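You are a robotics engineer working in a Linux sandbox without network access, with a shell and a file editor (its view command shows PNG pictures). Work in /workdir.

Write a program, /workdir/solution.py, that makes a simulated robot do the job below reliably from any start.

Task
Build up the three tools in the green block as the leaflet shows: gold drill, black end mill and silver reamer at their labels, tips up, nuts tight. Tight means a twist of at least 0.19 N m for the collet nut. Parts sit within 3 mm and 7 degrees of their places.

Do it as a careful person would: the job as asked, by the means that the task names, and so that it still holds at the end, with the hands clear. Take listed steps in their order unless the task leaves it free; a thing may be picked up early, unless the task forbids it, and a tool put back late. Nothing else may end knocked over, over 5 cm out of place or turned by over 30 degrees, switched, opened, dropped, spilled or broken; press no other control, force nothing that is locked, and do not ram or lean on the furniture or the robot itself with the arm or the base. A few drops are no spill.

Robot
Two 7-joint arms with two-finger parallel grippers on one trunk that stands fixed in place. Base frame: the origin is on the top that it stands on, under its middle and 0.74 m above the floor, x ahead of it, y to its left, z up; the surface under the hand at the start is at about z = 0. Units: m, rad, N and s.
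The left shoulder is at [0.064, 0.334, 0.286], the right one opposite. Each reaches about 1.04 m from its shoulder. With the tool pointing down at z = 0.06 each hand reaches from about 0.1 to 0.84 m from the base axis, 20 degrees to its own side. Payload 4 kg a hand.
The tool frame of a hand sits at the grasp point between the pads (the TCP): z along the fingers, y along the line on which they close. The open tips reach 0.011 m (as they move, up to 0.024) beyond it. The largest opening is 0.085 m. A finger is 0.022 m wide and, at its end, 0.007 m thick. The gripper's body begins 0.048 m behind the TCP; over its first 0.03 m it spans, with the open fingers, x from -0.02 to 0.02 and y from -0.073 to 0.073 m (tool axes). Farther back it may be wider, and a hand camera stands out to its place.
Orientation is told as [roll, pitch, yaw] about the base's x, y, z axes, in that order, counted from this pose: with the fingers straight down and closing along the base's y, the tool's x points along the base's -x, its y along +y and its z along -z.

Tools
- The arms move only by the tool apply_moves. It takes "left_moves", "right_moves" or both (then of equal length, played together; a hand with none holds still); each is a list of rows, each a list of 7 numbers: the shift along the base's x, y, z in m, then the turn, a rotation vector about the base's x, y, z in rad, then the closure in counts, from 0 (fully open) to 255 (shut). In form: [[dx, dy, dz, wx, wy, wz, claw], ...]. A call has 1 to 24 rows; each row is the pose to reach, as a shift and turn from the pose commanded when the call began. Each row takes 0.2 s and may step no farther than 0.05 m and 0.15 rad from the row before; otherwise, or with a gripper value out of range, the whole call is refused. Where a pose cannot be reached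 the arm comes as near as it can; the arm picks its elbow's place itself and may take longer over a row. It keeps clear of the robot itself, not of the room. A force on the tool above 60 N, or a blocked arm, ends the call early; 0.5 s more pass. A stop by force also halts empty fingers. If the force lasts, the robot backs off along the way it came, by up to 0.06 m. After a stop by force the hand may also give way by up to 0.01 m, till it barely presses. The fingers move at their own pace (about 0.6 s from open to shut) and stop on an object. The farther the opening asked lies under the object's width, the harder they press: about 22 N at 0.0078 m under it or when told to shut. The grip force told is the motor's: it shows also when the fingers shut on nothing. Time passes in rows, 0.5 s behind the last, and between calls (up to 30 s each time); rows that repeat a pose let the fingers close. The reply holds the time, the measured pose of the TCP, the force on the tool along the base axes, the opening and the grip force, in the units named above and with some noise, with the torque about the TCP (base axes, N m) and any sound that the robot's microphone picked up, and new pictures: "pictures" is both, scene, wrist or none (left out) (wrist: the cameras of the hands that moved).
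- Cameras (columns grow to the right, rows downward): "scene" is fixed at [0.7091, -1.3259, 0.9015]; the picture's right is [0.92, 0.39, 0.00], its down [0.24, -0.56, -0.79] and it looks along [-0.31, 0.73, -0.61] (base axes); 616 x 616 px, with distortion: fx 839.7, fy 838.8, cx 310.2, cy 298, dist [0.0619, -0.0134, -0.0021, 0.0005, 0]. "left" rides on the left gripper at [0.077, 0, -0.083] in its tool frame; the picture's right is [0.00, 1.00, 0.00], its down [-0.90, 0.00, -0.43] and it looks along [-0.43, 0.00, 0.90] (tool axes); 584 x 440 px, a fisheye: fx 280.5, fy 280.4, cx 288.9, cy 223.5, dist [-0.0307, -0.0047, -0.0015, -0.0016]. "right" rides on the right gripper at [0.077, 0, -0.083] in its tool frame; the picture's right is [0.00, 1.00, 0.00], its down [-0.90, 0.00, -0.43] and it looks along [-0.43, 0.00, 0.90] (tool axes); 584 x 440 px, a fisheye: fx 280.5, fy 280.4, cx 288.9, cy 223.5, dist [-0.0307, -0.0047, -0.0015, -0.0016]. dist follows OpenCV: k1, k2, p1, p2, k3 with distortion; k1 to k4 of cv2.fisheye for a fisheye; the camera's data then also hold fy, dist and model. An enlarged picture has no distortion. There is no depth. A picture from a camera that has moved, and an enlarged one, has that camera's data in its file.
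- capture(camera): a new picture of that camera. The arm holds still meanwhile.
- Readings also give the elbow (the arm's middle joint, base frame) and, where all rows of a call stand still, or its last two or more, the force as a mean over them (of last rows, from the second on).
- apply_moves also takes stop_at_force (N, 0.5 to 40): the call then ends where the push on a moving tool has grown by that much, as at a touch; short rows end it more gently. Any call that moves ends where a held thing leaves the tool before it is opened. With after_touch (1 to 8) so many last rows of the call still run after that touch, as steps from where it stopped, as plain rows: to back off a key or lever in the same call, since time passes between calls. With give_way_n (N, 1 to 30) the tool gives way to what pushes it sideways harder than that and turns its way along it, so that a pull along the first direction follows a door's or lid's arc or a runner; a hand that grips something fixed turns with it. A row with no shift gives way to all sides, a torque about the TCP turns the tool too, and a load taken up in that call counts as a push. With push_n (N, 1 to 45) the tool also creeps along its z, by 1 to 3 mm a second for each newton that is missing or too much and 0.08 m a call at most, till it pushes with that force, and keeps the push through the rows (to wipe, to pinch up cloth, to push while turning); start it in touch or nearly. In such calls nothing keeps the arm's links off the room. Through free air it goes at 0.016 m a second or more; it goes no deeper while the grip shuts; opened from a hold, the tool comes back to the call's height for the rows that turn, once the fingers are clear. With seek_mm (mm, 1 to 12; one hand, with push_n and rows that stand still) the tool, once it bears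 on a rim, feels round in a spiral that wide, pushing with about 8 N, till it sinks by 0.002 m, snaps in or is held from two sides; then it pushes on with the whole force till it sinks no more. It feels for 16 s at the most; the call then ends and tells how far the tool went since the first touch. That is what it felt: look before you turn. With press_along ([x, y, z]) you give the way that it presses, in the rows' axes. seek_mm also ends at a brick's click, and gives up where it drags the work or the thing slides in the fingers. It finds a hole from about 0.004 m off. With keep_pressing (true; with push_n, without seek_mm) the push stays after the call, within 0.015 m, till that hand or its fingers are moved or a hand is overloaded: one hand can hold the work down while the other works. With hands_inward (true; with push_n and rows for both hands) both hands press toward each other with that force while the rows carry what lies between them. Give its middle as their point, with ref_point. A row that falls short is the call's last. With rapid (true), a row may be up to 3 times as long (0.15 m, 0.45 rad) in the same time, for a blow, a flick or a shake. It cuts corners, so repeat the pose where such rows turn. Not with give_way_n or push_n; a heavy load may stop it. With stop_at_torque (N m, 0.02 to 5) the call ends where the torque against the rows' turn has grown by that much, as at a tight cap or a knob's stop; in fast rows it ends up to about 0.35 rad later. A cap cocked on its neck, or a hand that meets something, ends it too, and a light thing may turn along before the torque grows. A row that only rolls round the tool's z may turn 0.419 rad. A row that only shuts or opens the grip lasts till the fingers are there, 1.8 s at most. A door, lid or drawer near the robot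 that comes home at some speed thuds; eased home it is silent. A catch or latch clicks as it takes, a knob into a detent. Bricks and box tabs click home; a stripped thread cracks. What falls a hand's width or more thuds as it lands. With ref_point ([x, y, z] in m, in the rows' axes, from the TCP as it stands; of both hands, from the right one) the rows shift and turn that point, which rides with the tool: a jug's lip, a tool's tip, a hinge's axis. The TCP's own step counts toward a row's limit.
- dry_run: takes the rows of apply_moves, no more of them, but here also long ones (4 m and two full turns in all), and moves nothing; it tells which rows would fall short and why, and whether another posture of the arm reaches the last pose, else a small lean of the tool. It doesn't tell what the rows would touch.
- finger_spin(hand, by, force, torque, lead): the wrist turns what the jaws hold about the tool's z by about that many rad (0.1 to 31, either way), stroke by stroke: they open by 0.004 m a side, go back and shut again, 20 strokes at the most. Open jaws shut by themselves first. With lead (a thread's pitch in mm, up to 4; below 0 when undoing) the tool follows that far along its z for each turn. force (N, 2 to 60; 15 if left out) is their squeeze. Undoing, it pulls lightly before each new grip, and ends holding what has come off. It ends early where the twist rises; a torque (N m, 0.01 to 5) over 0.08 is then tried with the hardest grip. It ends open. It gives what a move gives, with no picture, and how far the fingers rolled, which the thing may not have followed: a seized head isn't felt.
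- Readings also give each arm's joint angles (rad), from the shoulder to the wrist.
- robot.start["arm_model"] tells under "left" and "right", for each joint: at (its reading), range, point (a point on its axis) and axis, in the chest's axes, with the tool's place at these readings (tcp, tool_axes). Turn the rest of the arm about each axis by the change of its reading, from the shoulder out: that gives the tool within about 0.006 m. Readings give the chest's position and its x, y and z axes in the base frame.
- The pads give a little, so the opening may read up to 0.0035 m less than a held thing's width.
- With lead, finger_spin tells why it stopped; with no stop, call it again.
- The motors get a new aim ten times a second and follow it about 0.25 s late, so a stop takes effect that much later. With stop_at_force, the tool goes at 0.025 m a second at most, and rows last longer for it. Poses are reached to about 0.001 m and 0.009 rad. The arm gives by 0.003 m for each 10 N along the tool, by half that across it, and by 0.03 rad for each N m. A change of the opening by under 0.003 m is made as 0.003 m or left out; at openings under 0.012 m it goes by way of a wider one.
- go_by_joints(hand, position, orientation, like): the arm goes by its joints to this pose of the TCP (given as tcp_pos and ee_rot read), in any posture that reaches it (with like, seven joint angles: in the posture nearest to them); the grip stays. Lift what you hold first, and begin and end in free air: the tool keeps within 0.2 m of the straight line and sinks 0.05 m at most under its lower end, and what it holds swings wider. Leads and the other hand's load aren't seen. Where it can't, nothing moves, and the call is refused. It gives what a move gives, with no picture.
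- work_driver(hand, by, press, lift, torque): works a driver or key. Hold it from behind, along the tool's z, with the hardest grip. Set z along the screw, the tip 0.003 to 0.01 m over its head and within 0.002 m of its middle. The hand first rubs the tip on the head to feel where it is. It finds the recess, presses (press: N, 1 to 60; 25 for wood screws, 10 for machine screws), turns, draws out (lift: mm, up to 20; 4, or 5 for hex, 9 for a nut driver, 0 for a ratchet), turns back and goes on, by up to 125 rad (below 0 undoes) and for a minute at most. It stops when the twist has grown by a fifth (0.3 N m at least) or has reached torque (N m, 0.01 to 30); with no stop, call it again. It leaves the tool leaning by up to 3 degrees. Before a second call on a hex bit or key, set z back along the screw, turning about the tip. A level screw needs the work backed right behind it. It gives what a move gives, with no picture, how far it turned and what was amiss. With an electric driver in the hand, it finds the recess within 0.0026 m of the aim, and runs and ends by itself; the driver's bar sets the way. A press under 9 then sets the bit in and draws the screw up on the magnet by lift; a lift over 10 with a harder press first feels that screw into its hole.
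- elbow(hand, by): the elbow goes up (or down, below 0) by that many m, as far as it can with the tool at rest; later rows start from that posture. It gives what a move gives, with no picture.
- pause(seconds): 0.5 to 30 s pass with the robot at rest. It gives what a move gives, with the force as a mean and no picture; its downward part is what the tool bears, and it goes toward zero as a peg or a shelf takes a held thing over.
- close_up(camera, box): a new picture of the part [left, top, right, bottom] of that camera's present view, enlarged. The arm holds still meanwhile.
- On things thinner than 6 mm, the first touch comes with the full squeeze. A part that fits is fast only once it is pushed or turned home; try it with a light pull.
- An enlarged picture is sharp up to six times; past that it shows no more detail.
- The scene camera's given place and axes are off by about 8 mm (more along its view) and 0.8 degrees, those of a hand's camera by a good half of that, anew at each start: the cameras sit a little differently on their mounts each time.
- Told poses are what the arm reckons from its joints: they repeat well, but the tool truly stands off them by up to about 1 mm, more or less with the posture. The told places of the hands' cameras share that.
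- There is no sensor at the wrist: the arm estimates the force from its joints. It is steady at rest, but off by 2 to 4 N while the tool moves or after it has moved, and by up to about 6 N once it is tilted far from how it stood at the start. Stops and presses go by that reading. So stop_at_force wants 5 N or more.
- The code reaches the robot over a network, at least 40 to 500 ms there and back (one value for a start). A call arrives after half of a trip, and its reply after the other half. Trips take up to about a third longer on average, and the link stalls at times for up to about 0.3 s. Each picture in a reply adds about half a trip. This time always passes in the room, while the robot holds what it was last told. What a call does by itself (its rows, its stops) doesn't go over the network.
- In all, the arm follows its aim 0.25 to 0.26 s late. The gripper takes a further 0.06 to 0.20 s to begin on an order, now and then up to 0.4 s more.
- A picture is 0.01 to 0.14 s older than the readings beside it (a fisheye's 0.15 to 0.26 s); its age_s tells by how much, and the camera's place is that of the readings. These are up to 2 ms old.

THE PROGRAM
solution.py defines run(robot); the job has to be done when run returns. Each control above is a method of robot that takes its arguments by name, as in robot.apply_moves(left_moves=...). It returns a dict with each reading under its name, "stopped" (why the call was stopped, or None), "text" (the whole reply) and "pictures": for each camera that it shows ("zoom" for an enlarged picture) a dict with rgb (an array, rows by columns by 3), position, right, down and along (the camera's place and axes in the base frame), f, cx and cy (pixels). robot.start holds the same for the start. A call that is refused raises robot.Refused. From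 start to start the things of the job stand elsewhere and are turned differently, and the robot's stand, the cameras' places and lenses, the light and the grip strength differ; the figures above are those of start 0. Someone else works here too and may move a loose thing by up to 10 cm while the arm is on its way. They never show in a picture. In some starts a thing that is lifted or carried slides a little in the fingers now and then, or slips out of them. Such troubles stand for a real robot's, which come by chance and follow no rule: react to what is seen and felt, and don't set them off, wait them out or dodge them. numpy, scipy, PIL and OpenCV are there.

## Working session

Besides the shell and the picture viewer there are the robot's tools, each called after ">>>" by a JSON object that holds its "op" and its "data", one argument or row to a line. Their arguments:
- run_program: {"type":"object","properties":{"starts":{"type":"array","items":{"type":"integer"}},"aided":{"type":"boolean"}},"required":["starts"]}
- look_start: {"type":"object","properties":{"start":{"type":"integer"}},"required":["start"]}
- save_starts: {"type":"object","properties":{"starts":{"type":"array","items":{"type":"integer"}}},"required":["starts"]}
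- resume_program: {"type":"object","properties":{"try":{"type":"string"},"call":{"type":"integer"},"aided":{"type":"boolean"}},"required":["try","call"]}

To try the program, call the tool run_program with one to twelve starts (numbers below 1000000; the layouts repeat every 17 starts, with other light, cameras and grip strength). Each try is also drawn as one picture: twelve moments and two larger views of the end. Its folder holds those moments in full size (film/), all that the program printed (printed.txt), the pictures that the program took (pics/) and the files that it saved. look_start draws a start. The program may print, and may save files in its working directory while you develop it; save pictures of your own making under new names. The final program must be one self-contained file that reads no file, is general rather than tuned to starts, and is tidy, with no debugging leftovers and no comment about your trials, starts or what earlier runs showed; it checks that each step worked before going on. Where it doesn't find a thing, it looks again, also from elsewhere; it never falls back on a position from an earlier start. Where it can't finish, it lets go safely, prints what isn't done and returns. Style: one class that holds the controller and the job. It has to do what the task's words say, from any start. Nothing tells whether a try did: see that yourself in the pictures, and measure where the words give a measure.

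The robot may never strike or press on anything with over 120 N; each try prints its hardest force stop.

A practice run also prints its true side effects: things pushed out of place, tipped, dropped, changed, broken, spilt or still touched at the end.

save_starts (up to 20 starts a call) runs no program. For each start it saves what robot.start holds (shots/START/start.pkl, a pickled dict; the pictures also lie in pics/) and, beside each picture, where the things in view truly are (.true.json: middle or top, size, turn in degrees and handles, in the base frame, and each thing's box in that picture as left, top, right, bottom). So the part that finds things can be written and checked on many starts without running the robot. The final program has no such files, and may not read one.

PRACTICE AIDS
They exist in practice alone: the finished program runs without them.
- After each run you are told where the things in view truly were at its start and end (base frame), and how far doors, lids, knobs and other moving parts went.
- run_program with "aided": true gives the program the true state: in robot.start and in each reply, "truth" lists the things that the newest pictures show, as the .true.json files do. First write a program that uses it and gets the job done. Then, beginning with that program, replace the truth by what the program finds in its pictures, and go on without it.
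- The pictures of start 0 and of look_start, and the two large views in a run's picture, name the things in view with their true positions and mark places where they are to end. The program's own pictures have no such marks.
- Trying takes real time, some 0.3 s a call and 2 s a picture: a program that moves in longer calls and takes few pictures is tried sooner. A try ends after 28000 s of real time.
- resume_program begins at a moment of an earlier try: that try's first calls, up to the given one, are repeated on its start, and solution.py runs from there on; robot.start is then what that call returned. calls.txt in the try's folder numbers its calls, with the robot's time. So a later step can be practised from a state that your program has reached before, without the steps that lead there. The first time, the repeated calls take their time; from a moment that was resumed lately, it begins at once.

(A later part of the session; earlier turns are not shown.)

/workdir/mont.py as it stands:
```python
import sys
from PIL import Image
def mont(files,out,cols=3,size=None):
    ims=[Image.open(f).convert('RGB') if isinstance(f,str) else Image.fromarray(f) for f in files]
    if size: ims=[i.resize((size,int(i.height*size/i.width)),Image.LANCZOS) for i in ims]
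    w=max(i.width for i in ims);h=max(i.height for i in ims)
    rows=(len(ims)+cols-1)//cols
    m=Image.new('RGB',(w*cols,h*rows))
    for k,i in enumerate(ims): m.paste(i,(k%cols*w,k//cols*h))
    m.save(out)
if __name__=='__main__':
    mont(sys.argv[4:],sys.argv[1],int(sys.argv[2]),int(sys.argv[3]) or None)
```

>>> {"op": "run_program", "data": {
  "starts": [134,135,136,137,138,139,140,141,142,143,144,145],
  "aided": false
}}

```text
start 134: the program ran to its end; ended at 1857 s after 872 calls; force stops 0; side effects: collet chuck on the floor; picture: runs/039_start134/film.png
truly, at the start (base frame, m): collet chuck middle [0.292, -0.4, 0.049], turned -12.0 degrees; collet middle [0.488, -0.474, 0.018], turned 37.0 degrees; twist drill middle [0.532, -0.574, 0.044], turned -46.0 degrees; collet chuck middle [0.315, -0.11, 0.049], turned 168.0 degrees; collet middle [0.491, -0.4, 0.018], turned 28.0 degrees; end mill middle [0.584, -0.524, 0.041], turned -46.0 degrees; collet chuck middle [0.206, -0.351, 0.049], turned 44.0 degrees; collet middle [0.245, -0.499, 0.018], turned 90.0 degrees; reamer middle [0.481, -0.624, 0.046], turned -46.0 degrees; collet nut middle [0.521, -0.666, 0.035], turned -46.0 degrees; collet nut middle [0.573, -0.616, 0.035], turned -46.0 degrees; collet nut middle [0.625, -0.566, 0.035], turned -46.0 degrees; leaflet middle [0.578, -0.123, 0.133], turned -40.0 degrees; collet stand middle [0.532, -0.574, 0.012], turned -46.0 degrees
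truly, at the end (base frame, m): collet chuck middle [0.265, -0.237, 0.063], turned 135.0 degrees; collet middle [0.488, -0.474, 0.018], turned 37.0 degrees; twist drill middle [0.532, -0.574, 0.044], turned -46.0 degrees; collet chuck middle [0.333, -0.304, 0.063], turned -44.0 degrees; collet middle [0.491, -0.4, 0.018], turned 28.0 degrees; end mill middle [0.584, -0.524, 0.041], turned -46.0 degrees; collet chuck middle [0.013, -0.636, -0.718], turned 141.0 degrees; collet middle [0.245, -0.5, 0.018], turned 90.0 degrees; reamer middle [0.481, -0.624, 0.046], turned -46.0 degrees; collet nut middle [0.521, -0.666, 0.035], turned -46.0 degrees; collet nut middle [0.573, -0.616, 0.035], turned -46.0 degrees; collet nut middle [0.625, -0.566, 0.035], turned -46.0 degrees; leaflet middle [0.578, -0.123, 0.133], turned -40.0 degrees; blue holder stand middle [0.106, -0.134, 0.028], turned -45.0 degrees
Once more: the chuck has slipped out of the fingers.
Once more: the fingers touched something on their way to the chuck.
Once more: the fingers touched something on their way to the chuck.
Once more: the chuck is no longer where it was.
Stopped: can't find: chuck.
Not done for the mill: collet, cutter, nut, tightening.
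Not done for the drill: collet, cutter, nut, tightening.
Not done for the reamer: chuck, collet, cutter, nut, tightening.

start 135: the program ran to its end; ended at 1294 s after 660 calls; force stops 0; side effects: none; picture: runs/039_start135/film.png
truly, at the start (base frame, m): collet chuck middle [0.192, 0.436, 0.049], turned -140.0 degrees; collet middle [0.207, 0.528, 0.018], turned 164.0 degrees; twist drill middle [0.137, 0.133, 0.044], turned -141.0 degrees; collet chuck middle [0.271, 0.573, 0.049], turned -11.0 degrees; collet middle [0.342, 0.283, 0.018], turned 113.0 degrees; end mill middle [0.182, 0.077, 0.041], turned -141.0 degrees; collet chuck middle [0.411, 0.5, 0.049], turned 76.0 degrees; collet middle [0.316, 0.232, 0.011], turned 91.0 degrees; reamer middle [0.092, 0.189, 0.046], turned -141.0 degrees; collet nut middle [0.046, 0.153, 0.035], turned -141.0 degrees; collet nut middle [0.091, 0.097, 0.035], turned -141.0 degrees; collet nut middle [0.136, 0.04, 0.035], turned -141.0 degrees; leaflet middle [0.483, 0.088, 0.133], turned -140.0 degrees; blue holder stand middle [0.466, 0.566, 0.028], turned -135.0 degrees; collet stand middle [0.137, 0.133, 0.012], turned -141.0 degrees
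truly, at the end (base frame, m): collet chuck middle [0.23, 0.273, 0.063], turned 44.0 degrees; collet middle [0.364, 0.407, 0.106], turned 130.0 degrees; twist drill middle [0.364, 0.407, 0.126], turned 109.0 degrees; collet chuck middle [0.364, 0.407, 0.063], turned -136.0 degrees; collet middle [0.297, 0.34, 0.106], turned 133.0 degrees; end mill middle [0.297, 0.34, 0.123], turned -71.0 degrees; collet chuck middle [0.297, 0.34, 0.063], turned 44.0 degrees; collet middle [0.23, 0.273, 0.106], turned 150.0 degrees; reamer middle [0.23, 0.273, 0.128], turned -72.0 degrees; collet nut middle [0.23, 0.273, 0.113], turned -77.0 degrees; collet nut middle [0.297, 0.34, 0.113], turned -59.0 degrees; collet nut middle [0.364, 0.407, 0.113], turned -91.0 degrees; leaflet middle [0.483, 0.088, 0.133], turned -140.0 degrees; collet stand middle [0.137, 0.133, 0.012], turned -141.0 degrees; blue holder stand middle [0.466, 0.566, 0.028], turned -135.0 degrees
Once more: the collet has slipped out of the fingers.
Once more: the nut has slipped out of the fingers.
The three tools are built and their nuts are tight.

start 136: the program ran to its end; ended at 1119 s after 525 calls; force stops 0; side effects: none; picture: runs/039_start136/film.png
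truly, at the start (base frame, m): collet chuck middle [0.187, 0.009, 0.049], turned -23.0 degrees; collet middle [0.22, -0.332, 0.018], turned 100.0 degrees; twist drill middle [0.469, -0.522, 0.044], turned -34.0 degrees; collet chuck middle [0.318, -0.168, 0.049], turned -52.0 degrees; collet middle [0.626, -0.586, 0.018], turned 29.0 degrees; end mill middle [0.508, -0.462, 0.041], turned -34.0 degrees; collet chuck middle [0.108, -0.218, 0.049], turned -8.0 degrees; collet middle [0.337, -0.529, 0.018], turned -154.0 degrees; reamer middle [0.429, -0.582, 0.046], turned -34.0 degrees; collet nut middle [0.477, -0.614, 0.035], turned -34.0 degrees; collet nut middle [0.517, -0.554, 0.035], turned -34.0 degrees; collet nut middle [0.557, -0.494, 0.035], turned -34.0 degrees; leaflet middle [0.547, -0.086, 0.133], turned -35.0 degrees; collet stand middle [0.469, -0.522, 0.012], turned -34.0 degrees
truly, at the end (base frame, m): collet chuck middle [0.297, -0.269, 0.063], turned 134.0 degrees; collet middle [0.364, -0.336, 0.106], turned 116.0 degrees; twist drill middle [0.23, -0.202, 0.126], turned 32.0 degrees; collet chuck middle [0.23, -0.202, 0.063], turned -45.0 degrees; collet middle [0.297, -0.269, 0.105], turned 65.0 degrees; end mill middle [0.297, -0.269, 0.123], turned 2.0 degrees; collet chuck middle [0.364, -0.336, 0.063], turned 134.0 degrees; collet middle [0.23, -0.202, 0.105], turned -83.0 degrees; reamer middle [0.364, -0.336, 0.128], turned 111.0 degrees; collet nut middle [0.23, -0.202, 0.113], turned -9.0 degrees; collet nut middle [0.364, -0.336, 0.113], turned -10.0 degrees; collet nut middle [0.297, -0.269, 0.113], turned -50.0 degrees; leaflet middle [0.547, -0.086, 0.133], turned -35.0 degrees; collet stand middle [0.469, -0.522, 0.012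], turned -34.0 degrees; blue holder stand middle [0.071, -0.099, 0.028], turned -45.0 degrees
The three tools are built and their nuts are tight.

start 137: the program ran to its end; ended at 1107 s after 578 calls; force stops 0; side effects: none; picture: runs/039_start137/film.png
truly, at the start (base frame, m): collet chuck middle [0.379, -0.169, 0.049], turned -19.0 degrees; collet middle [0.25, -0.426, 0.018], turned 170.0 degrees; twist drill middle [0.434, -0.547, 0.044], turned -74.0 degrees; collet chuck middle [0.238, -0.038, 0.049], turned -105.0 degrees; collet middle [0.221, -0.342, 0.018], turned 58.0 degrees; end mill middle [0.503, -0.527, 0.041], turned -74.0 degrees; collet chuck middle [0.15, -0.195, 0.049], turned 25.0 degrees; collet middle [0.293, -0.154, 0.018], turned 32.0 degrees; reamer middle [0.365, -0.567, 0.046], turned -74.0 degrees; collet nut middle [0.381, -0.622, 0.035], turned -74.0 degrees; collet nut middle [0.45, -0.602, 0.035], turned -74.0 degrees; collet nut middle [0.519, -0.582, 0.035], turned -74.0 degrees; collet stand middle [0.434, -0.547, 0.012], turned -74.0 degrees; leaflet middle [0.531, -0.078, 0.133], turned -48.0 degrees
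truly, at the end (base frame, m): collet chuck middle [0.23, -0.202, 0.063], turned -45.0 degrees; collet middle [0.23, -0.202, 0.106], turned -119.0 degrees; twist drill middle [0.23, -0.202, 0.126], turned -6.0 degrees; collet chuck middle [0.297, -0.269, 0.063], turned 134.0 degrees; collet middle [0.364, -0.336, 0.106], turned 75.0 degrees; end mill middle [0.297, -0.269, 0.123], turned -31.0 degrees; collet chuck middle [0.364, -0.336, 0.063], turned 134.0 degrees; collet middle [0.297, -0.269, 0.106], turned -6.0 degrees; reamer middle [0.364, -0.336, 0.128], turned -31.0 degrees; collet nut middle [0.364, -0.336, 0.113], turned -31.0 degrees; collet nut middle [0.23, -0.202, 0.113], turned 1.0 degrees; collet nut middle [0.297, -0.269, 0.113], turned 58.0 degrees; leaflet middle [0.531, -0.078, 0.133], turned -48.0 degrees; collet stand middle [0.434, -0.547, 0.012], turned -74.0 degrees; blue holder stand middle [0.071, -0.099, 0.028], turned -45.0 degrees
Once more: the nut is not tight yet.
The three tools are built and their nuts are tight.

start 138: the program ran to its end; ended at 1586 s after 835 calls; force stops 0; side effects: none; picture: runs/039_start138/film.png
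truly, at the start (base frame, m): collet chuck middle [0.125, -0.266, 0.049], turned 144.0 degrees; collet middle [0.378, -0.224, 0.018], turned -83.0 degrees; twist drill middle [0.588, -0.529, 0.044], turned -25.0 degrees; collet chuck middle [0.236, -0.396, 0.049], turned -126.0 degrees; collet middle [0.499, -0.706, 0.018], turned -64.0 degrees; end mill middle [0.618, -0.464, 0.041], turned -25.0 degrees; collet chuck middle [0.251, -0.12, 0.049], turned -44.0 degrees; collet middle [0.367, -0.579, 0.018], turned 126.0 degrees; reamer middle [0.558, -0.594, 0.046], turned -25.0 degrees; collet nut middle [0.61, -0.619, 0.035], turned -25.0 degrees; collet nut middle [0.64, -0.553, 0.035], turned -25.0 degrees; collet nut middle [0.671, -0.488, 0.035], turned -25.0 degrees; leaflet middle [0.569, -0.112, 0.133], turned -38.0 degrees; collet stand middle [0.588, -0.529, 0.012], turned -25.0 degrees
truly, at the end (base frame, m): collet chuck middle [0.399, -0.371, 0.063], turned 134.0 degrees; collet middle [0.399, -0.371, 0.106], turned -101.0 degrees; twist drill middle [0.265, -0.237, 0.126], turned -9.0 degrees; collet chuck middle [0.332, -0.304, 0.063], turned 134.0 degrees; collet middle [0.332, -0.304, 0.106], turned -16.0 degrees; end mill middle [0.333, -0.304, 0.123], turned -7.0 degrees; collet chuck middle [0.265, -0.237, 0.063], turned -45.0 degrees; collet middle [0.265, -0.237, 0.106], turned -171.0 degrees; reamer middle [0.399, -0.371, 0.128], turned -1.0 degrees; collet nut middle [0.332, -0.304, 0.113], turned 9.0 degrees; collet nut middle [0.265, -0.237, 0.113], turned 0.0 degrees; collet nut middle [0.399, -0.371, 0.113], turned -20.0 degrees; leaflet middle [0.57, -0.111, 0.133], turned -39.0 degrees; collet stand middle [0.588, -0.529,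 0.012], turned -25.0 degrees; blue holder stand middle [0.105, -0.133, 0.028], turned -45.0 degrees
Once more: the chuck has slipped out of the fingers.
Once more: the chuck has slipped out of the fingers.
Once more: the arm did not get where it should.
Once more: the chuck has slipped out of the fingers.
The three tools are built and their nuts are tight.

start 139: the program ran to its end; ended at 1210 s after 556 calls; force stops 0; side effects: none; picture: runs/039_start139/film.png
truly, at the start (base frame, m): collet chuck middle [0.235, 0.366, 0.049], turned -27.0 degrees; collet middle [0.196, 0.427, 0.018], turned 80.0 degrees; twist drill middle [0.094, 0.12, 0.044], turned -133.0 degrees; collet chuck middle [0.449, 0.241, 0.049], turned -77.0 degrees; collet middle [0.406, 0.184, 0.018], turned 175.0 degrees; end mill middle [0.147, 0.071, 0.041], turned -133.0 degrees; collet chuck middle [0.247, 0.516, 0.049], turned -34.0 degrees; collet middle [0.181, 0.33, 0.018], turned -148.0 degrees; reamer middle [0.041, 0.168, 0.046], turned -133.0 degrees; collet nut middle [0.002, 0.126, 0.035], turned -133.0 degrees; collet nut middle [0.055, 0.077, 0.035], turned -133.0 degrees; collet nut middle [0.108, 0.028, 0.035], turned -133.0 degrees; leaflet middle [0.494, 0.007, 0.133], turned -140.0 degrees; blue holder stand middle [0.466, 0.495, 0.028], turned -135.0 degrees; collet stand middle [0.094, 0.12, 0.012], turned -133.0 degrees
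truly, at the end (base frame, m): collet chuck middle [0.23, 0.202, 0.063], turned -136.0 degrees; collet middle [0.297, 0.269, 0.106], turned 24.0 degrees; twist drill middle [0.364, 0.336, 0.126], turned 137.0 degrees; collet chuck middle [0.297, 0.269, 0.063], turned -136.0 degrees; collet middle [0.23, 0.202, 0.106], turned 159.0 degrees; end mill middle [0.297, 0.269, 0.123], turned -76.0 degrees; collet chuck middle [0.364, 0.336, 0.063], turned -136.0 degrees; collet middle [0.364, 0.336, 0.105], turned -158.0 degrees; reamer middle [0.23, 0.202, 0.128], turned 7.0 degrees; collet nut middle [0.23, 0.202, 0.113], turned -77.0 degrees; collet nut middle [0.364, 0.336, 0.113], turned -108.0 degrees; collet nut middle [0.297, 0.269, 0.113], turned -68.0 degrees; leaflet middle [0.494, 0.007, 0.133], turned -140.0 degrees; collet stand middle [0.094, 0.12, 0.012], turned -133.0 degrees; blue holder stand middle [0.466, 0.495, 0.028], turned -135.0 degrees
The three tools are built and their nuts are tight.

start 140: the program ran to its end; ended at 1276 s after 623 calls; force stops 0; side effects: none; picture: runs/039_start140/film.png
truly, at the start (base frame, m): collet chuck middle [0.146, -0.354, 0.023], turned -45.0 degrees; collet middle [0.545, -0.407, 0.018], turned -83.0 degrees; twist drill middle [0.414, -0.587, 0.044], turned -49.0 degrees; collet chuck middle [0.187, -0.111, 0.049], turned -152.0 degrees; collet middle [0.174, -0.376, 0.018], turned 162.0 degrees; end mill middle [0.468, -0.539, 0.041], turned -49.0 degrees; collet chuck middle [0.366, -0.252, 0.049], turned 147.0 degrees; collet middle [0.223, -0.446, 0.018], turned -11.0 degrees; reamer middle [0.36, -0.635, 0.046], turned -49.0 degrees; collet nut middle [0.398, -0.678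, 0.035], turned -49.0 degrees; collet nut middle [0.452, -0.63, 0.035], turned -49.0 degrees; collet nut middle [0.506, -0.583, 0.035], turned -49.0 degrees; collet stand middle [0.414, -0.587, 0.012], turned -49.0 degrees; leaflet middle [0.399, -0.008, 0.133], turned -37.0 degrees
truly, at the end (base frame, m): collet chuck middle [0.329, -0.371, 0.063], turned -46.0 degrees; collet middle [0.261, -0.304, 0.106], turned -68.0 degrees; twist drill middle [0.194, -0.237, 0.126], turned 12.0 degrees; collet chuck middle [0.261, -0.304, 0.063], turned 134.0 degrees; collet middle [0.328, -0.371, 0.106], turned -140.0 degrees; end mill middle [0.261, -0.304, 0.123], turned -14.0 degrees; collet chuck middle [0.194, -0.237, 0.063], turned -46.0 degrees; collet middle [0.194, -0.237, 0.106], turned 64.0 degrees; reamer middle [0.329, -0.371, 0.128], turned -4.0 degrees; collet nut middle [0.261, -0.304, 0.113], turned -18.0 degrees; collet nut middle [0.194, -0.237, 0.113], turned -85.0 degrees; collet nut middle [0.329, -0.371, 0.113], turned -23.0 degrees; leaflet middle [0.399, -0.008, 0.133], turned -37.0 degrees; collet stand middle [0.414, -0.587, 0.012], turned -49.0 degrees; blue holder stand middle [0.035, -0.134, 0.028], turned -45.0 degrees
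Once more: the fingers touched something on their way to the chuck.
The three tools are built and their nuts are tight.

start 141: the program ran to its end; ended at 1545 s after 742 calls; force stops 0; side effects: none; picture: runs/039_start141/film.png
truly, at the start (base frame, m): collet chuck middle [0.195, -0.097, 0.049], turned 126.0 degrees; collet middle [0.41, -0.232, 0.018], turned 123.0 degrees; twist drill middle [0.534, -0.463, 0.044], turned -62.0 degrees; collet chuck middle [0.252, -0.426, 0.049], turned -8.0 degrees; collet middle [0.32, -0.157, 0.011], turned 175.0 degrees; end mill middle [0.597, -0.43, 0.041], turned -62.0 degrees; collet chuck middle [0.374, -0.178, 0.049], turned -47.0 degrees; collet middle [0.335, -0.384, 0.026], turned -20.0 degrees; reamer middle [0.47, -0.497, 0.046], turned -62.0 degrees; collet nut middle [0.497, -0.548, 0.035], turned -62.0 degrees; collet nut middle [0.561, -0.514, 0.035], turned -62.0 degrees; collet nut middle [0.624, -0.481, 0.035], turned -62.0 degrees; leaflet middle [0.439, 0.003, 0.133], turned -47.0 degrees; collet stand middle [0.534, -0.463, 0.012], turned -62.0 degrees
truly, at the end (base frame, m): collet chuck middle [0.23, -0.202, 0.063], turned -45.0 degrees; collet middle [0.297, -0.269, 0.105], turned 127.0 degrees; twist drill middle [0.23, -0.202, 0.126], turned -4.0 degrees; collet chuck middle [0.364, -0.336, 0.063], turned -46.0 degrees; collet middle [0.364, -0.336, 0.105], turned 98.0 degrees; end mill middle [0.297, -0.269, 0.123], turned -2.0 degrees; collet chuck middle [0.297, -0.269, 0.063], turned -46.0 degrees; collet middle [0.23, -0.202, 0.106], turned 23.0 degrees; reamer middle [0.364, -0.336, 0.128], turned -7.0 degrees; collet nut middle [0.364, -0.336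, 0.113], turned -91.0 degrees; collet nut middle [0.297, -0.269, 0.113], turned -81.0 degrees; collet nut middle [0.23, -0.202, 0.113], turned 1.0 degrees; leaflet middle [0.439, 0.003, 0.133], turned -47.0 degrees; collet stand middle [0.534, -0.463, 0.012], turned -62.0 degrees; blue holder stand middle [0.071, -0.099, 0.028], turned -45.0 degrees
Once more: the chuck does not sit right.
Once more: the chuck does not sit right.
Once more: the collet does not sit right.
Once more: the collet does not sit right.
Once more: the nut does not sit right.
Once more: the nut has slipped out of the fingers.
Once more: the nut does not sit right.
Once more: the nut is not tight yet.
Once more: the nut does not sit right.
The three tools are built and their nuts are tight.

start 142: the program ran to its end; ended at 1041 s after 523 calls; force stops 0; side effects: none; picture: runs/039_start142/film.png
truly, at the start (base frame, m): collet chuck middle [0.156, -0.362, 0.049], turned 4.0 degrees; collet middle [0.233, -0.346, 0.018], turned 28.0 degrees; twist drill middle [0.567, -0.471, 0.044], turned -32.0 degrees; collet chuck middle [0.236, -0.067, 0.049], turned 59.0 degrees; collet middle [0.429, -0.359, 0.018], turned 69.0 degrees; end mill middle [0.605, -0.411, 0.041], turned -32.0 degrees; collet chuck middle [0.112, 0.04, 0.049], turned 134.0 degrees; collet middle [0.418, -0.657, 0.018], turned 155.0 degrees; reamer middle [0.528, -0.532, 0.046], turned -32.0 degrees; collet nut middle [0.577, -0.563, 0.035], turned -32.0 degrees; collet nut middle [0.616, -0.502, 0.035], turned -32.0 degrees; collet nut middle [0.654, -0.442, 0.035], turned -32.0 degrees; leaflet middle [0.451, -0.065, 0.133], turned -49.0 degrees; collet stand middle [0.567, -0.471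, 0.012], turned -32.0 degrees
truly, at the end (base frame, m): collet chuck middle [0.364, -0.336, 0.063], turned -46.0 degrees; collet middle [0.364, -0.336, 0.106], turned 48.0 degrees; twist drill middle [0.23, -0.202, 0.126], turned 22.0 degrees; collet chuck middle [0.297, -0.269, 0.063], turned -46.0 degrees; collet middle [0.23, -0.202, 0.106], turned 121.0 degrees; end mill middle [0.297, -0.269, 0.123], turned -3.0 degrees; collet chuck middle [0.23, -0.202, 0.063], turned -46.0 degrees; collet middle [0.297, -0.269, 0.106], turned -138.0 degrees; reamer middle [0.364, -0.336, 0.128], turned 138.0 degrees; collet nut middle [0.23, -0.202, 0.113], turned 28.0 degrees; collet nut middle [0.297, -0.269, 0.113], turned -8.0 degrees; collet nut middle [0.364, -0.336, 0.113], turned -31.0 degrees; leaflet middle [0.451, -0.065, 0.133], turned -49.0 degrees; collet stand middle [0.567, -0.471, 0.012], turned -32.0 degrees; blue holder stand middle [0.071, -0.099, 0.028], turned -45.0 degrees
The three tools are built and their nuts are tight.

start 143: the program ran to its end; ended at 1196 s after 564 calls; force stops 0; side effects: none; picture: runs/039_start143/film.png
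truly, at the start (base frame, m): collet chuck middle [0.588, 0.358, 0.049], turned -116.0 degrees; collet middle [-0.103, 0.163, 0.018], turned 155.0 degrees; twist drill middle [0.097, 0.129, 0.044], turned -139.0 degrees; collet chuck middle [0.216, 0.348, 0.049], turned 157.0 degrees; collet middle [0.173, 0.042, 0.018], turned -145.0 degrees; end mill middle [0.144, 0.075, 0.041], turned -139.0 degrees; collet chuck middle [0.252, 0.427, 0.049], turned 12.0 degrees; collet middle [0.183, -0.015, 0.018], turned -28.0 degrees; reamer middle [0.049, 0.183, 0.046], turned -139.0 degrees; collet nut middle [0.006, 0.145, 0.035], turned -139.0 degrees; collet nut middle [0.053, 0.091, 0.035], turned -139.0 degrees; collet nut middle [0.101, 0.036, 0.035], turned -139.0 degrees; leaflet middle [0.457, 0.035, 0.133], turned -136.0 degrees; blue holder stand middle [0.467, 0.495, 0.028], turned -135.0 degrees; collet stand middle [0.097, 0.129, 0.012], turned -139.0 degrees
truly, at the end (base frame, m): collet chuck middle [0.297, 0.269, 0.063], turned -136.0 degrees; collet middle [0.364, 0.336, 0.106], turned -61.0 degrees; twist drill middle [0.364, 0.336, 0.126], turned 36.0 degrees; collet chuck middle [0.23, 0.201, 0.063], turned 44.0 degrees; collet middle [0.23, 0.201, 0.106], turned -102.0 degrees; end mill middle [0.297, 0.268, 0.123], turned -79.0 degrees; collet chuck middle [0.364, 0.336, 0.063], turned -136.0 degrees; collet middle [0.297, 0.268, 0.106], turned 35.0 degrees; reamer middle [0.23, 0.201, 0.128], turned -39.0 degrees; collet nut middle [0.23, 0.201, 0.113], turned -25.0 degrees; collet nut middle [0.364, 0.336, 0.113], turned -49.0 degrees; collet nut middle [0.297, 0.269, 0.113], turned -74.0 degrees; leaflet middle [0.457, 0.035, 0.133],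 turned -136.0 degrees; collet stand middle [0.097, 0.129, 0.012], turned -139.0 degrees; blue holder stand middle [0.467, 0.495, 0.028], turned -135.0 degrees
The three tools are built and their nuts are tight.

start 144: the program ran to its end; ended at 1101 s after 563 calls; force stops 0; side effects: none; picture: runs/039_start144/film.png
truly, at the start (base frame, m): collet chuck middle [0.204, -0.335, 0.049], turned 47.0 degrees; collet middle [0.619, -0.446, 0.018], turned 71.0 degrees; twist drill middle [0.417, -0.54, 0.044], turned -39.0 degrees; collet chuck middle [0.406, -0.229, 0.049], turned 160.0 degrees; collet middle [0.324, -0.161, 0.018], turned 112.0 degrees; end mill middle [0.462, -0.484, 0.041], turned -39.0 degrees; collet chuck middle [0.258, -0.118, 0.049], turned -40.0 degrees; collet middle [0.591, -0.573, 0.018], turned 30.0 degrees; reamer middle [0.372, -0.596, 0.046], turned -39.0 degrees; collet nut middle [0.417, -0.633, 0.035], turned -39.0 degrees; collet nut middle [0.462, -0.577, 0.035], turned -39.0 degrees; collet nut middle [0.507, -0.521, 0.035], turned -39.0 degrees; leaflet middle [0.53, -0.069, 0.133], turned -45.0 degrees; collet stand middle [0.417, -0.54, 0.012], turned -39.0 degrees
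truly, at the end (base frame, m): collet chuck middle [0.364, -0.336, 0.063], turned -46.0 degrees; collet middle [0.23, -0.202, 0.106], turned 120.0 degrees; twist drill middle [0.23, -0.202, 0.126], turned 29.0 degrees; collet chuck middle [0.297, -0.269, 0.063], turned 134.0 degrees; collet middle [0.364, -0.336, 0.106], turned 109.0 degrees; end mill middle [0.297, -0.269, 0.123], turned -2.0 degrees; collet chuck middle [0.23, -0.202, 0.063], turned 134.0 degrees; collet middle [0.297, -0.269, 0.106], turned 73.0 degrees; reamer middle [0.364, -0.336, 0.128], turned 63.0 degrees; collet nut middle [0.364, -0.336, 0.113], turned -4.0 degrees; collet nut middle [0.297, -0.269, 0.113], turned 6.0 degrees; collet nut middle [0.23, -0.202, 0.113], turned 26.0 degrees; leaflet middle [0.53, -0.069, 0.133], turned -45.0 degrees; collet stand middle [0.417, -0.54, 0.012], turned -39.0 degrees; blue holder stand middle [0.071, -0.099, 0.028], turned -45.0 degrees
Once more: the nut is not tight yet.
The three tools are built and their nuts are tight.

start 145: the program ran to its end; ended at 1341 s after 605 calls; force stops 0; side effects: none; picture: runs/039_start145/film.png
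truly, at the start (base frame, m): collet chuck middle [0.159, -0.327, 0.049], turned -35.0 degrees; collet middle [0.661, -0.517, 0.018], turned -113.0 degrees; twist drill middle [0.502, -0.412, 0.044], turned -44.0 degrees; collet chuck middle [0.242, -0.063, 0.022], turned 85.0 degrees; collet middle [0.36, -0.562, 0.018], turned 131.0 degrees; end mill middle [0.551, -0.36, 0.041], turned -44.0 degrees; collet chuck middle [0.404, -0.21, 0.022], turned -23.0 degrees; collet middle [0.24, -0.327, 0.018], turned -88.0 degrees; reamer middle [0.452, -0.464, 0.046], turned -44.0 degrees; collet nut middle [0.494, -0.504, 0.035], turned -44.0 degrees; collet nut middle [0.544, -0.452, 0.035], turned -44.0 degrees; collet nut middle [0.593, -0.4, 0.035], turned -44.0 degrees; leaflet middle [0.461, 0.01, 0.133], turned -50.0 degrees; collet stand middle [0.502, -0.412, 0.012], turned -44.0 degrees; blue holder stand middle [0.115, -0.126, 0.028], turned -12.0 degrees
truly, at the end (base frame, m): collet chuck middle [0.297, -0.269, 0.063], turned 134.0 degrees; collet middle [0.297, -0.269, 0.106], turned -80.0 degrees; twist drill middle [0.23, -0.202, 0.126], turned 7.0 degrees; collet chuck middle [0.364, -0.336, 0.063], turned 134.0 degrees; collet middle [0.23, -0.202, 0.106], turned -149.0 degrees; end mill middle [0.297, -0.268, 0.123], turned -24.0 degrees; collet chuck middle [0.23, -0.202, 0.063], turned 134.0 degrees; collet middle [0.364, -0.336, 0.106], turned -82.0 degrees; reamer middle [0.364, -0.336, 0.128], turned -16.0 degrees; collet nut middle [0.364, -0.336, 0.113], turned -19.0 degrees; collet nut middle [0.23, -0.202, 0.113], turned 11.0 degrees; collet nut middle [0.297, -0.269, 0.113], turned -19.0 degrees; leaflet middle [0.461, 0.01, 0.133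], turned -50.0 degrees; collet stand middle [0.502, -0.412, 0.012], turned -44.0 degrees; blue holder stand middle [0.115, -0.126, 0.028], turned -12.0 degrees
The three tools are built and their nuts are tight.
```

View /workdir/runs/039_start134/film.png

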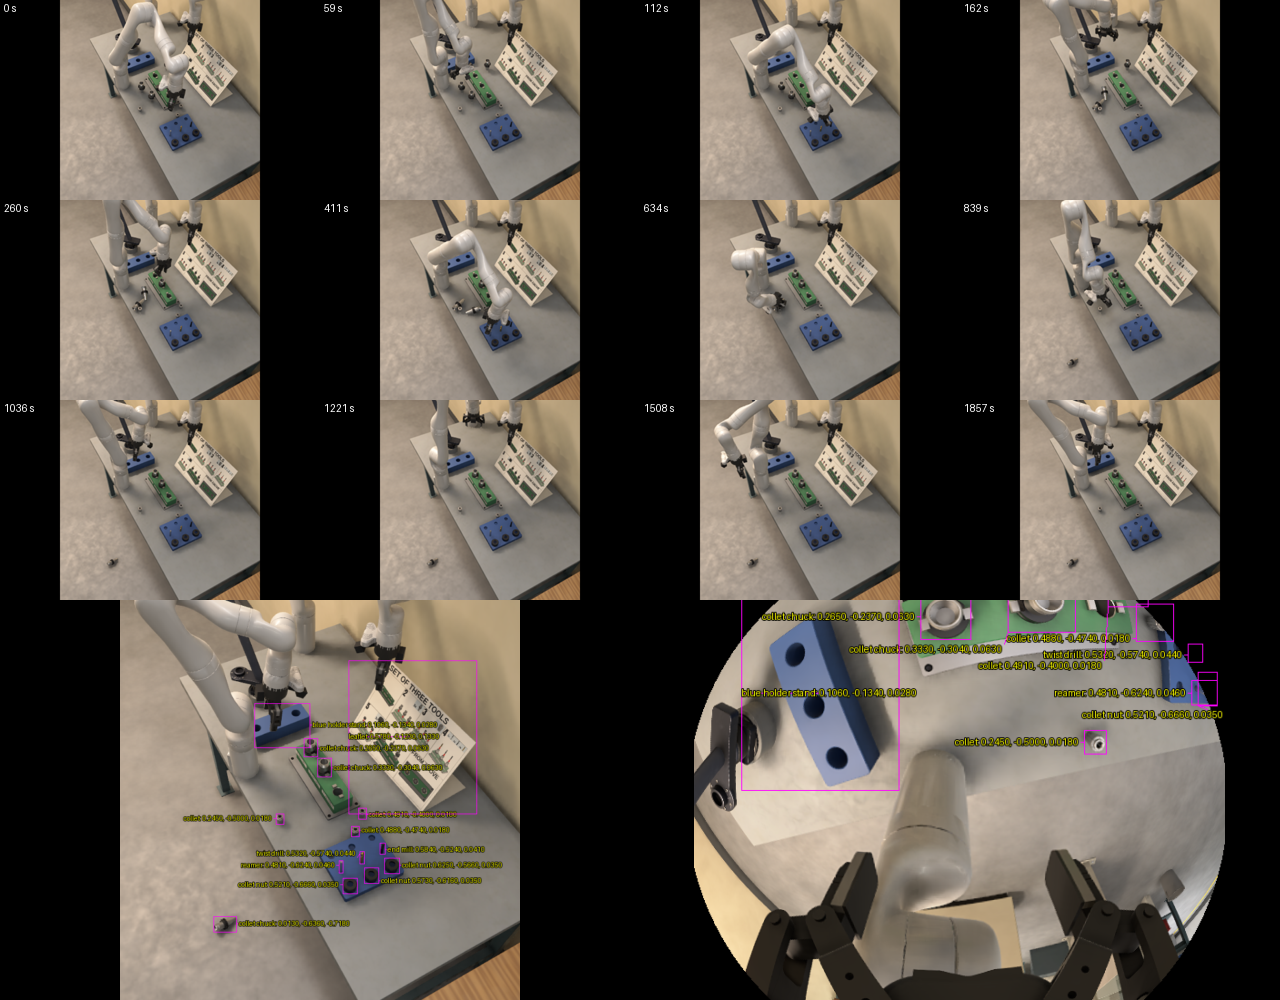

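```bash
cd /workdir; cp solution.py /tmp/solution_039.py; cp -r dev/parts /tmp/parts_039; ls runs/039_start134 runs/039_start134/film; ls runs/039_start134/pics | wc -l; sed -n 100,260p runs/039_start134/calls.txt | awk '{printf "%s %s %s | ", $1,$2,$4} NR%8==0{print ""}'
```

```text
runs/039_start134:
calls.txt
film
film.png
pics
printed.txt
solution.py

runs/039_start134/film:
00_0s.png
01_59s.png
02_112s.png
03_162s.png
04_260s.png
05_411s.png
06_634s.png
07_839s.png
08_1036s.png
09_1221s.png
10_1508s.png
11_1857s.png
530
100 180.9 go_by_joints | 101 183.0 go_by_joints | 102 183.0 close_up | 103 185.8 go_by_joints | 104 185.9 close_up | 105 187.7 go_by_joints | 106 187.8 close_up | 107 190.8 go_by_joints | 
108 190.9 close_up | 109 192.7 go_by_joints | 110 192.8 close_up | 111 195.1 go_by_joints | 112 195.2 close_up | 113 198.1 go_by_joints | 114 198.1 close_up | 115 200.2 go_by_joints | 
116 200.2 close_up | 117 201.8 go_by_joints | 118 201.9 close_up | 119 206.5 go_by_joints | 120 206.5 close_up | 121 210.5 go_by_joints | 122 210.5 close_up | 123 214.1 go_by_joints | 
124 216.5 go_by_joints | 125 216.6 close_up | 126 220.0 go_by_joints | 127 220.1 close_up | 128 223.1 apply_moves | 129 226.3 go_by_joints | 130 229.0 go_by_joints | 131 231.6 go_by_joints | 
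132 231.7 dry_run | 133 231.8 close_up | 134 233.1 apply_moves | 135 235.5 apply_moves | 136 237.1 apply_moves | 137 240.1 apply_moves | 138 241.9 go_by_joints | 139 243.6 go_by_joints | 
140 243.7 dry_run | 141 244.9 apply_moves | 142 252.1 apply_moves | 143 253.3 apply_moves | 144 255.9 apply_moves | 145 260.1 go_by_joints | 146 260.1 dry_run | 147 264.1 apply_moves | 
148 264.9 apply_moves | 149 266.2 apply_moves | 150 268.4 apply_moves | 151 270.6 apply_moves | 152 272.8 apply_moves | 153 274.9 apply_moves | 154 277.1 apply_moves | 155 279.3 apply_moves | 
156 281.4 apply_moves | 157 282.8 apply_moves | 158 287.4 apply_moves | 159 288.8 apply_moves | 160 290.9 apply_moves | 161 292.1 apply_moves | 162 293.9 apply_moves | 163 293.9 close_up | 
164 304.8 go_by_joints | 165 304.9 close_up | 166 307.0 apply_moves | 167 310.8 go_by_joints | 168 310.9 dry_run | 169 310.9 close_up | 170 312.3 apply_moves | 171 317.3 apply_moves | 
172 318.6 apply_moves | 173 321.4 apply_moves | 174 328.1 go_by_joints | 175 328.2 dry_run | 176 336.2 apply_moves | 177 337.3 apply_moves | 178 340.1 apply_moves | 179 341.5 apply_moves | 
180 344.0 go_by_joints | 181 345.8 go_by_joints | 182 345.8 dry_run | 183 345.9 close_up | 184 347.3 apply_moves | 185 352.8 apply_moves | 186 354.0 apply_moves | 187 355.3 apply_moves | 
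188 356.7 apply_moves | 189 359.0 go_by_joints | 190 361.6 go_by_joints | 191 361.7 capture | 192 366.1 go_by_joints | 193 366.1 capture | 194 369.0 go_by_joints | 195 369.0 capture | 
196 375.2 go_by_joints | 197 375.3 capture | 198 378.8 go_by_joints | 199 378.8 capture | 200 381.9 go_by_joints | 201 382.0 capture | 202 384.8 go_by_joints | 203 384.9 capture | 
204 389.1 go_by_joints | 205 389.1 capture | 206 392.5 go_by_joints | 207 394.7 go_by_joints | 208 397.0 go_by_joints | 209 397.0 close_up | 210 400.0 go_by_joints | 211 400.0 close_up | 
212 402.0 go_by_joints | 213 402.0 close_up | 214 405.1 go_by_joints | 215 405.1 close_up | 216 407.0 go_by_joints | 217 407.1 close_up | 218 408.7 go_by_joints | 219 408.7 close_up | 
220 410.9 go_by_joints | 221 410.9 close_up | 222 413.0 go_by_joints | 223 413.1 close_up | 224 414.7 go_by_joints | 225 414.7 close_up | 226 417.8 go_by_joints | 227 417.9 close_up | 
228 421.2 go_by_joints | 229 421.3 close_up | 230 426.2 go_by_joints | 231 426.3 close_up | 232 429.0 go_by_joints | 233 429.1 close_up | 234 432.0 apply_moves | 235 436.1 go_by_joints | 
236 436.2 dry_run | 237 436.2 close_up | 238 437.6 apply_moves | 239 442.5 apply_moves | 240 443.9 apply_moves | 241 446.8 apply_moves | 242 454.9 go_by_joints | 243 460.2 go_by_joints | 
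244 460.2 dry_run | 245 468.2 apply_moves | 246 469.6 apply_moves | 247 472.6 apply_moves | 248 474.1 apply_moves | 249 477.5 go_by_joints | 250 479.5 go_by_joints | 251 479.6 dry_run | 
252 479.6 close_up | 253 481.0 apply_moves | 254 483.3 apply_moves | 255 484.6 apply_moves | 256 487.6 apply_moves | 257 490.4 go_by_joints | 258 491.7 go_by_joints | 259 491.8 dry_run | 
260 493.0 apply_moves | 
```

```bash
cd /workdir/runs/039_start134; python3 ../../dev/mont.py /tmp/m.png 2 616 film/03_162s.png film/05_411s.png film/06_634s.png film/07_839s.png; sed -n 260,420p calls.txt | awk '{printf "%s %s %s | ", $1,$2,$4} NR%8==0{print ""}'; ls pics | sed -n 1,12p; cat pics/$(ls pics | grep json | sed -n 120p)
```

```text
260 493.0 apply_moves | 261 500.0 apply_moves | 262 501.2 apply_moves | 263 503.7 apply_moves | 264 506.7 go_by_joints | 265 506.7 dry_run | 266 510.7 apply_moves | 267 511.6 apply_moves | 
268 513.3 apply_moves | 269 515.5 apply_moves | 270 517.6 apply_moves | 271 519.8 apply_moves | 272 521.0 apply_moves | 273 523.0 apply_moves | 274 523.0 close_up | 275 527.0 go_by_joints | 
276 527.1 close_up | 277 529.0 apply_moves | 278 530.2 apply_moves | 279 533.6 go_by_joints | 280 537.0 go_by_joints | 281 540.5 go_by_joints | 282 540.5 dry_run | 283 540.6 close_up | 
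284 542.0 apply_moves | 285 547.5 apply_moves | 286 548.7 apply_moves | 287 550.0 apply_moves | 288 551.4 apply_moves | 289 553.8 go_by_joints | 290 555.8 go_by_joints | 291 555.9 capture | 
292 559.6 go_by_joints | 293 559.6 capture | 294 562.8 go_by_joints | 295 562.8 capture | 296 567.9 go_by_joints | 297 568.0 capture | 298 571.9 go_by_joints | 299 572.0 capture | 
300 574.8 go_by_joints | 301 574.9 capture | 302 578.3 go_by_joints | 303 578.4 capture | 304 582.6 go_by_joints | 305 582.6 capture | 306 586.5 go_by_joints | 307 589.3 go_by_joints | 
308 589.4 close_up | 309 592.3 go_by_joints | 310 592.4 close_up | 311 594.0 go_by_joints | 312 594.1 close_up | 313 597.2 go_by_joints | 314 597.3 close_up | 315 599.9 go_by_joints | 
316 599.9 close_up | 317 602.2 go_by_joints | 318 602.3 close_up | 319 604.5 go_by_joints | 320 604.6 close_up | 321 606.5 go_by_joints | 322 606.6 close_up | 323 608.3 go_by_joints | 
324 608.4 close_up | 325 613.0 go_by_joints | 326 615.1 go_by_joints | 327 615.1 close_up | 328 618.5 go_by_joints | 329 618.6 close_up | 330 621.2 apply_moves | 331 622.6 apply_moves | 
332 624.6 go_by_joints | 333 626.7 go_by_joints | 334 626.8 dry_run | 335 626.9 close_up | 336 628.2 apply_moves | 337 633.2 apply_moves | 338 634.4 apply_moves | 339 639.2 apply_moves | 
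340 640.4 apply_moves | 341 643.0 apply_moves | 342 644.4 apply_moves | 343 645.7 go_by_joints | 344 645.7 dry_run | 345 645.8 close_up | 346 647.1 apply_moves | 347 647.9 apply_moves | 
348 649.1 apply_moves | 349 652.3 go_by_joints | 350 655.1 go_by_joints | 351 655.2 capture | 352 658.6 go_by_joints | 353 658.7 capture | 354 661.5 go_by_joints | 355 661.6 capture | 
356 666.7 go_by_joints | 357 666.8 capture | 358 671.0 go_by_joints | 359 671.1 capture | 360 674.1 go_by_joints | 361 674.2 capture | 362 677.4 go_by_joints | 363 677.5 capture | 
364 681.7 go_by_joints | 365 681.8 capture | 366 685.5 go_by_joints | 367 688.4 go_by_joints | 368 688.5 close_up | 369 691.2 go_by_joints | 370 691.3 close_up | 371 693.0 go_by_joints | 
372 693.0 close_up | 373 696.0 go_by_joints | 374 696.1 close_up | 375 697.9 go_by_joints | 376 698.0 close_up | 377 699.5 go_by_joints | 378 699.6 close_up | 379 701.8 go_by_joints | 
380 701.9 close_up | 381 703.9 go_by_joints | 382 703.9 close_up | 383 705.6 go_by_joints | 384 705.7 close_up | 385 713.9 go_by_joints | 386 716.5 go_by_joints | 387 718.8 go_by_joints | 
388 722.0 go_by_joints | 389 722.0 close_up | 390 727.5 go_by_joints | 391 730.0 go_by_joints | 392 732.4 go_by_joints | 393 734.6 go_by_joints | 394 738.0 go_by_joints | 395 738.1 close_up | 
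396 741.1 go_by_joints | 397 741.2 close_up | 398 746.0 go_by_joints | 399 748.2 go_by_joints | 400 750.2 go_by_joints | 401 752.4 go_by_joints | 402 752.4 close_up | 403 757.3 go_by_joints | 
404 759.8 go_by_joints | 405 762.3 go_by_joints | 406 765.6 go_by_joints | 407 765.7 close_up | 408 768.8 go_by_joints | 409 768.8 close_up | 410 775.7 go_by_joints | 411 777.9 go_by_joints | 
412 780.7 go_by_joints | 413 783.2 go_by_joints | 414 783.4 close_up | 415 788.9 go_by_joints | 416 791.7 go_by_joints | 417 794.2 go_by_joints | 418 797.9 go_by_joints | 419 798.0 close_up | 
420 801.8 go_by_joints | 000_left.json
000_left.png
000_right.json
000_right.png
000_scene.json
000_scene.png
001_right.json
001_right.png
004_right.json
004_right.png
006_right.json
006_right.png
{"position": [0.0626, -0.1403, 0.3496], "right": [0.2552, 0.9669, 0.0002], "down": [0.9321, -0.246, 0.266], "along": [0.2572, -0.0677, -0.964], "f": 280.5, "cx": 288.9, "cy": 223.5, "fy": 280.4, "dist": [-0.0307, -0.0047, -0.0015, -0.0016], "model": "fisheye", "age_s": 0.171}
python3.13: can't open file '/workdir/runs/039_start134/../../dev/mont.py': [Errno 2] No such file or directory
```

View /tmp/m.png

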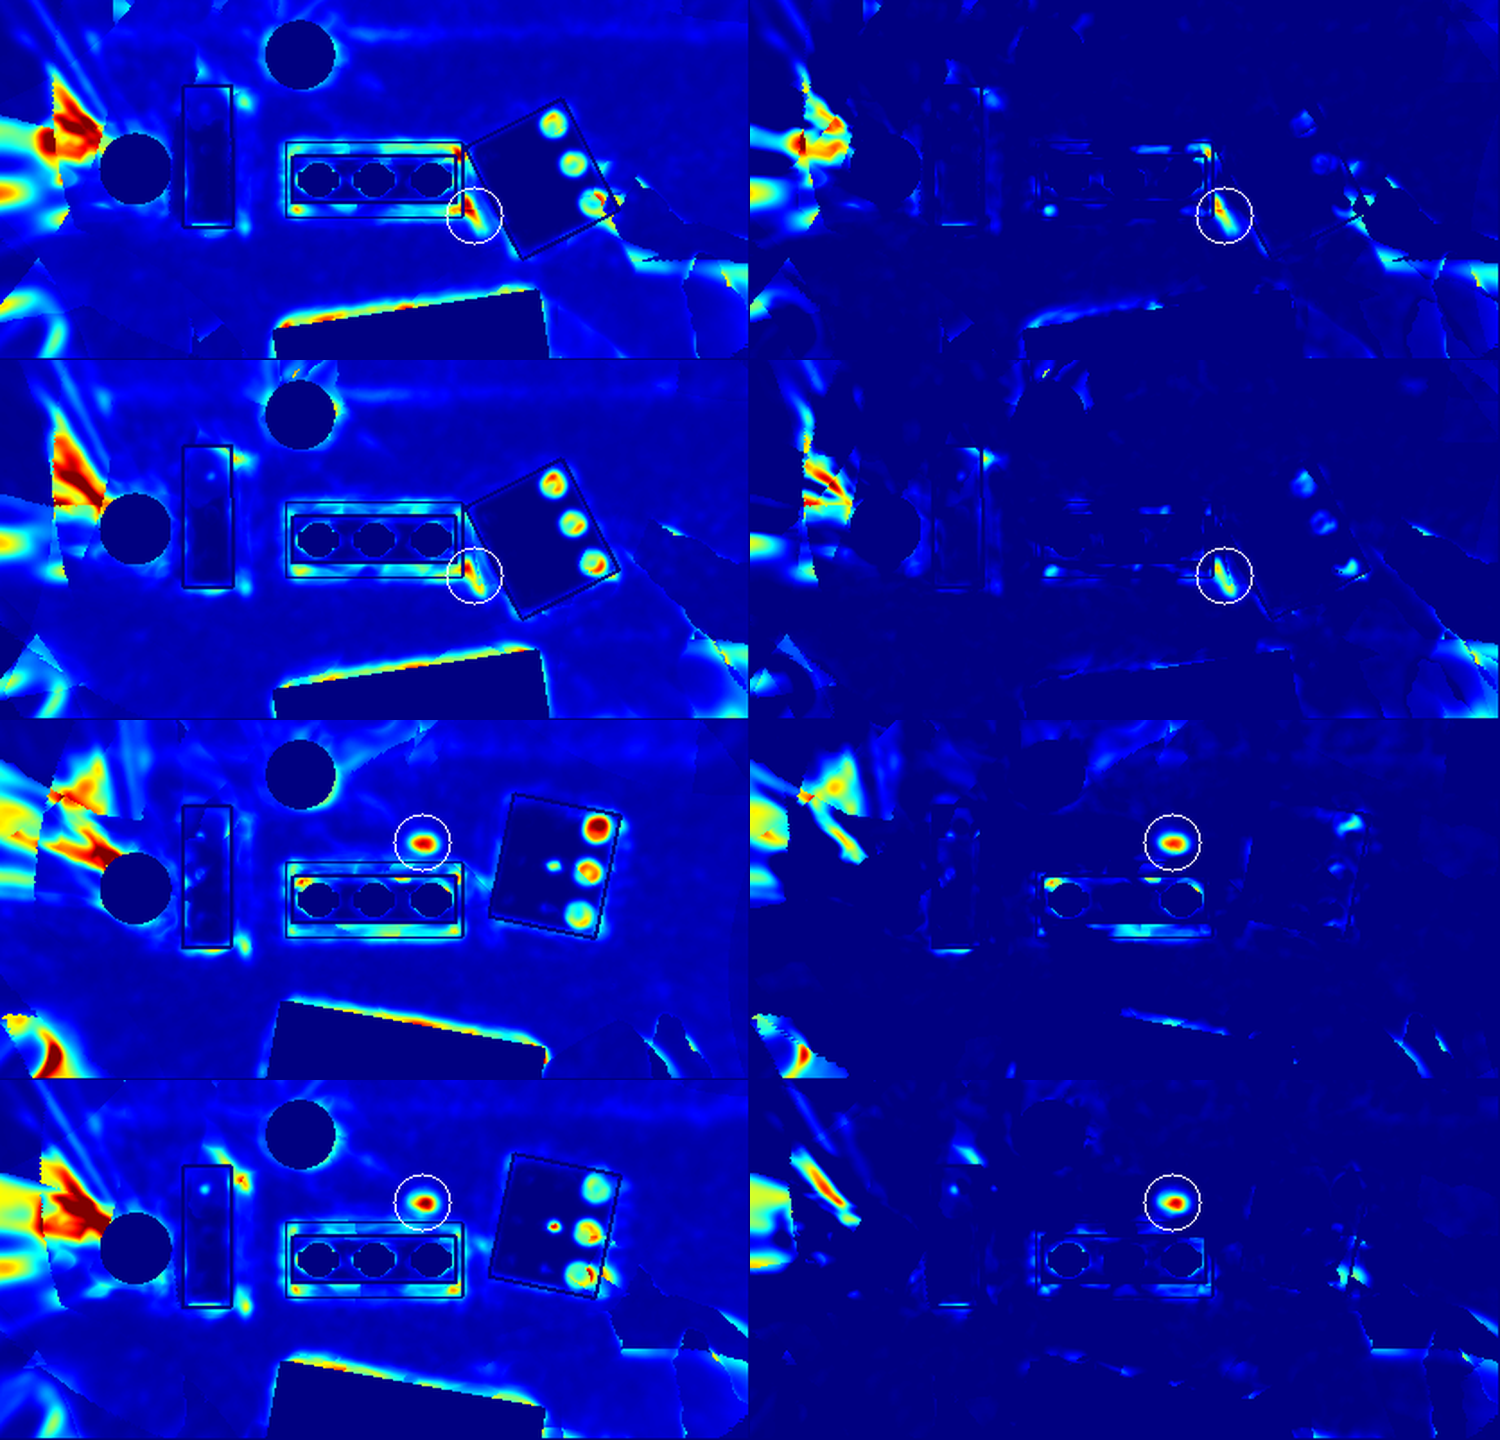

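```bash
cd /workdir/runs/039_start134; python3 /workdir/mont.py /tmp/m134.png 2 616 film/03_162s.png film/05_411s.png film/06_634s.png film/07_839s.png; ls pics | grep png | awk -F_ '$1>=225 && $1<=352' | tr '\n' ' '
```

```text
226_right.png 229_right.png 231_right.png 233_right.png 235_right.png 237_right.png 239_right.png 242_right.png 246_zoom.png 248_zoom.png 250_zoom.png 252_zoom.png 254_zoom.png 256_zoom.png 259_zoom.png 261_zoom.png 263_zoom.png 265_zoom.png 267_zoom.png 269_zoom.png 271_zoom.png 276_zoom.png 292_zoom.png 316_zoom.png 318_zoom.png 326_zoom.png 334_right.png 336_right.png 338_right.png 340_right.png 343_right.png 345_right.png 347_right.png 349_right.png 352_zoom.png 
```

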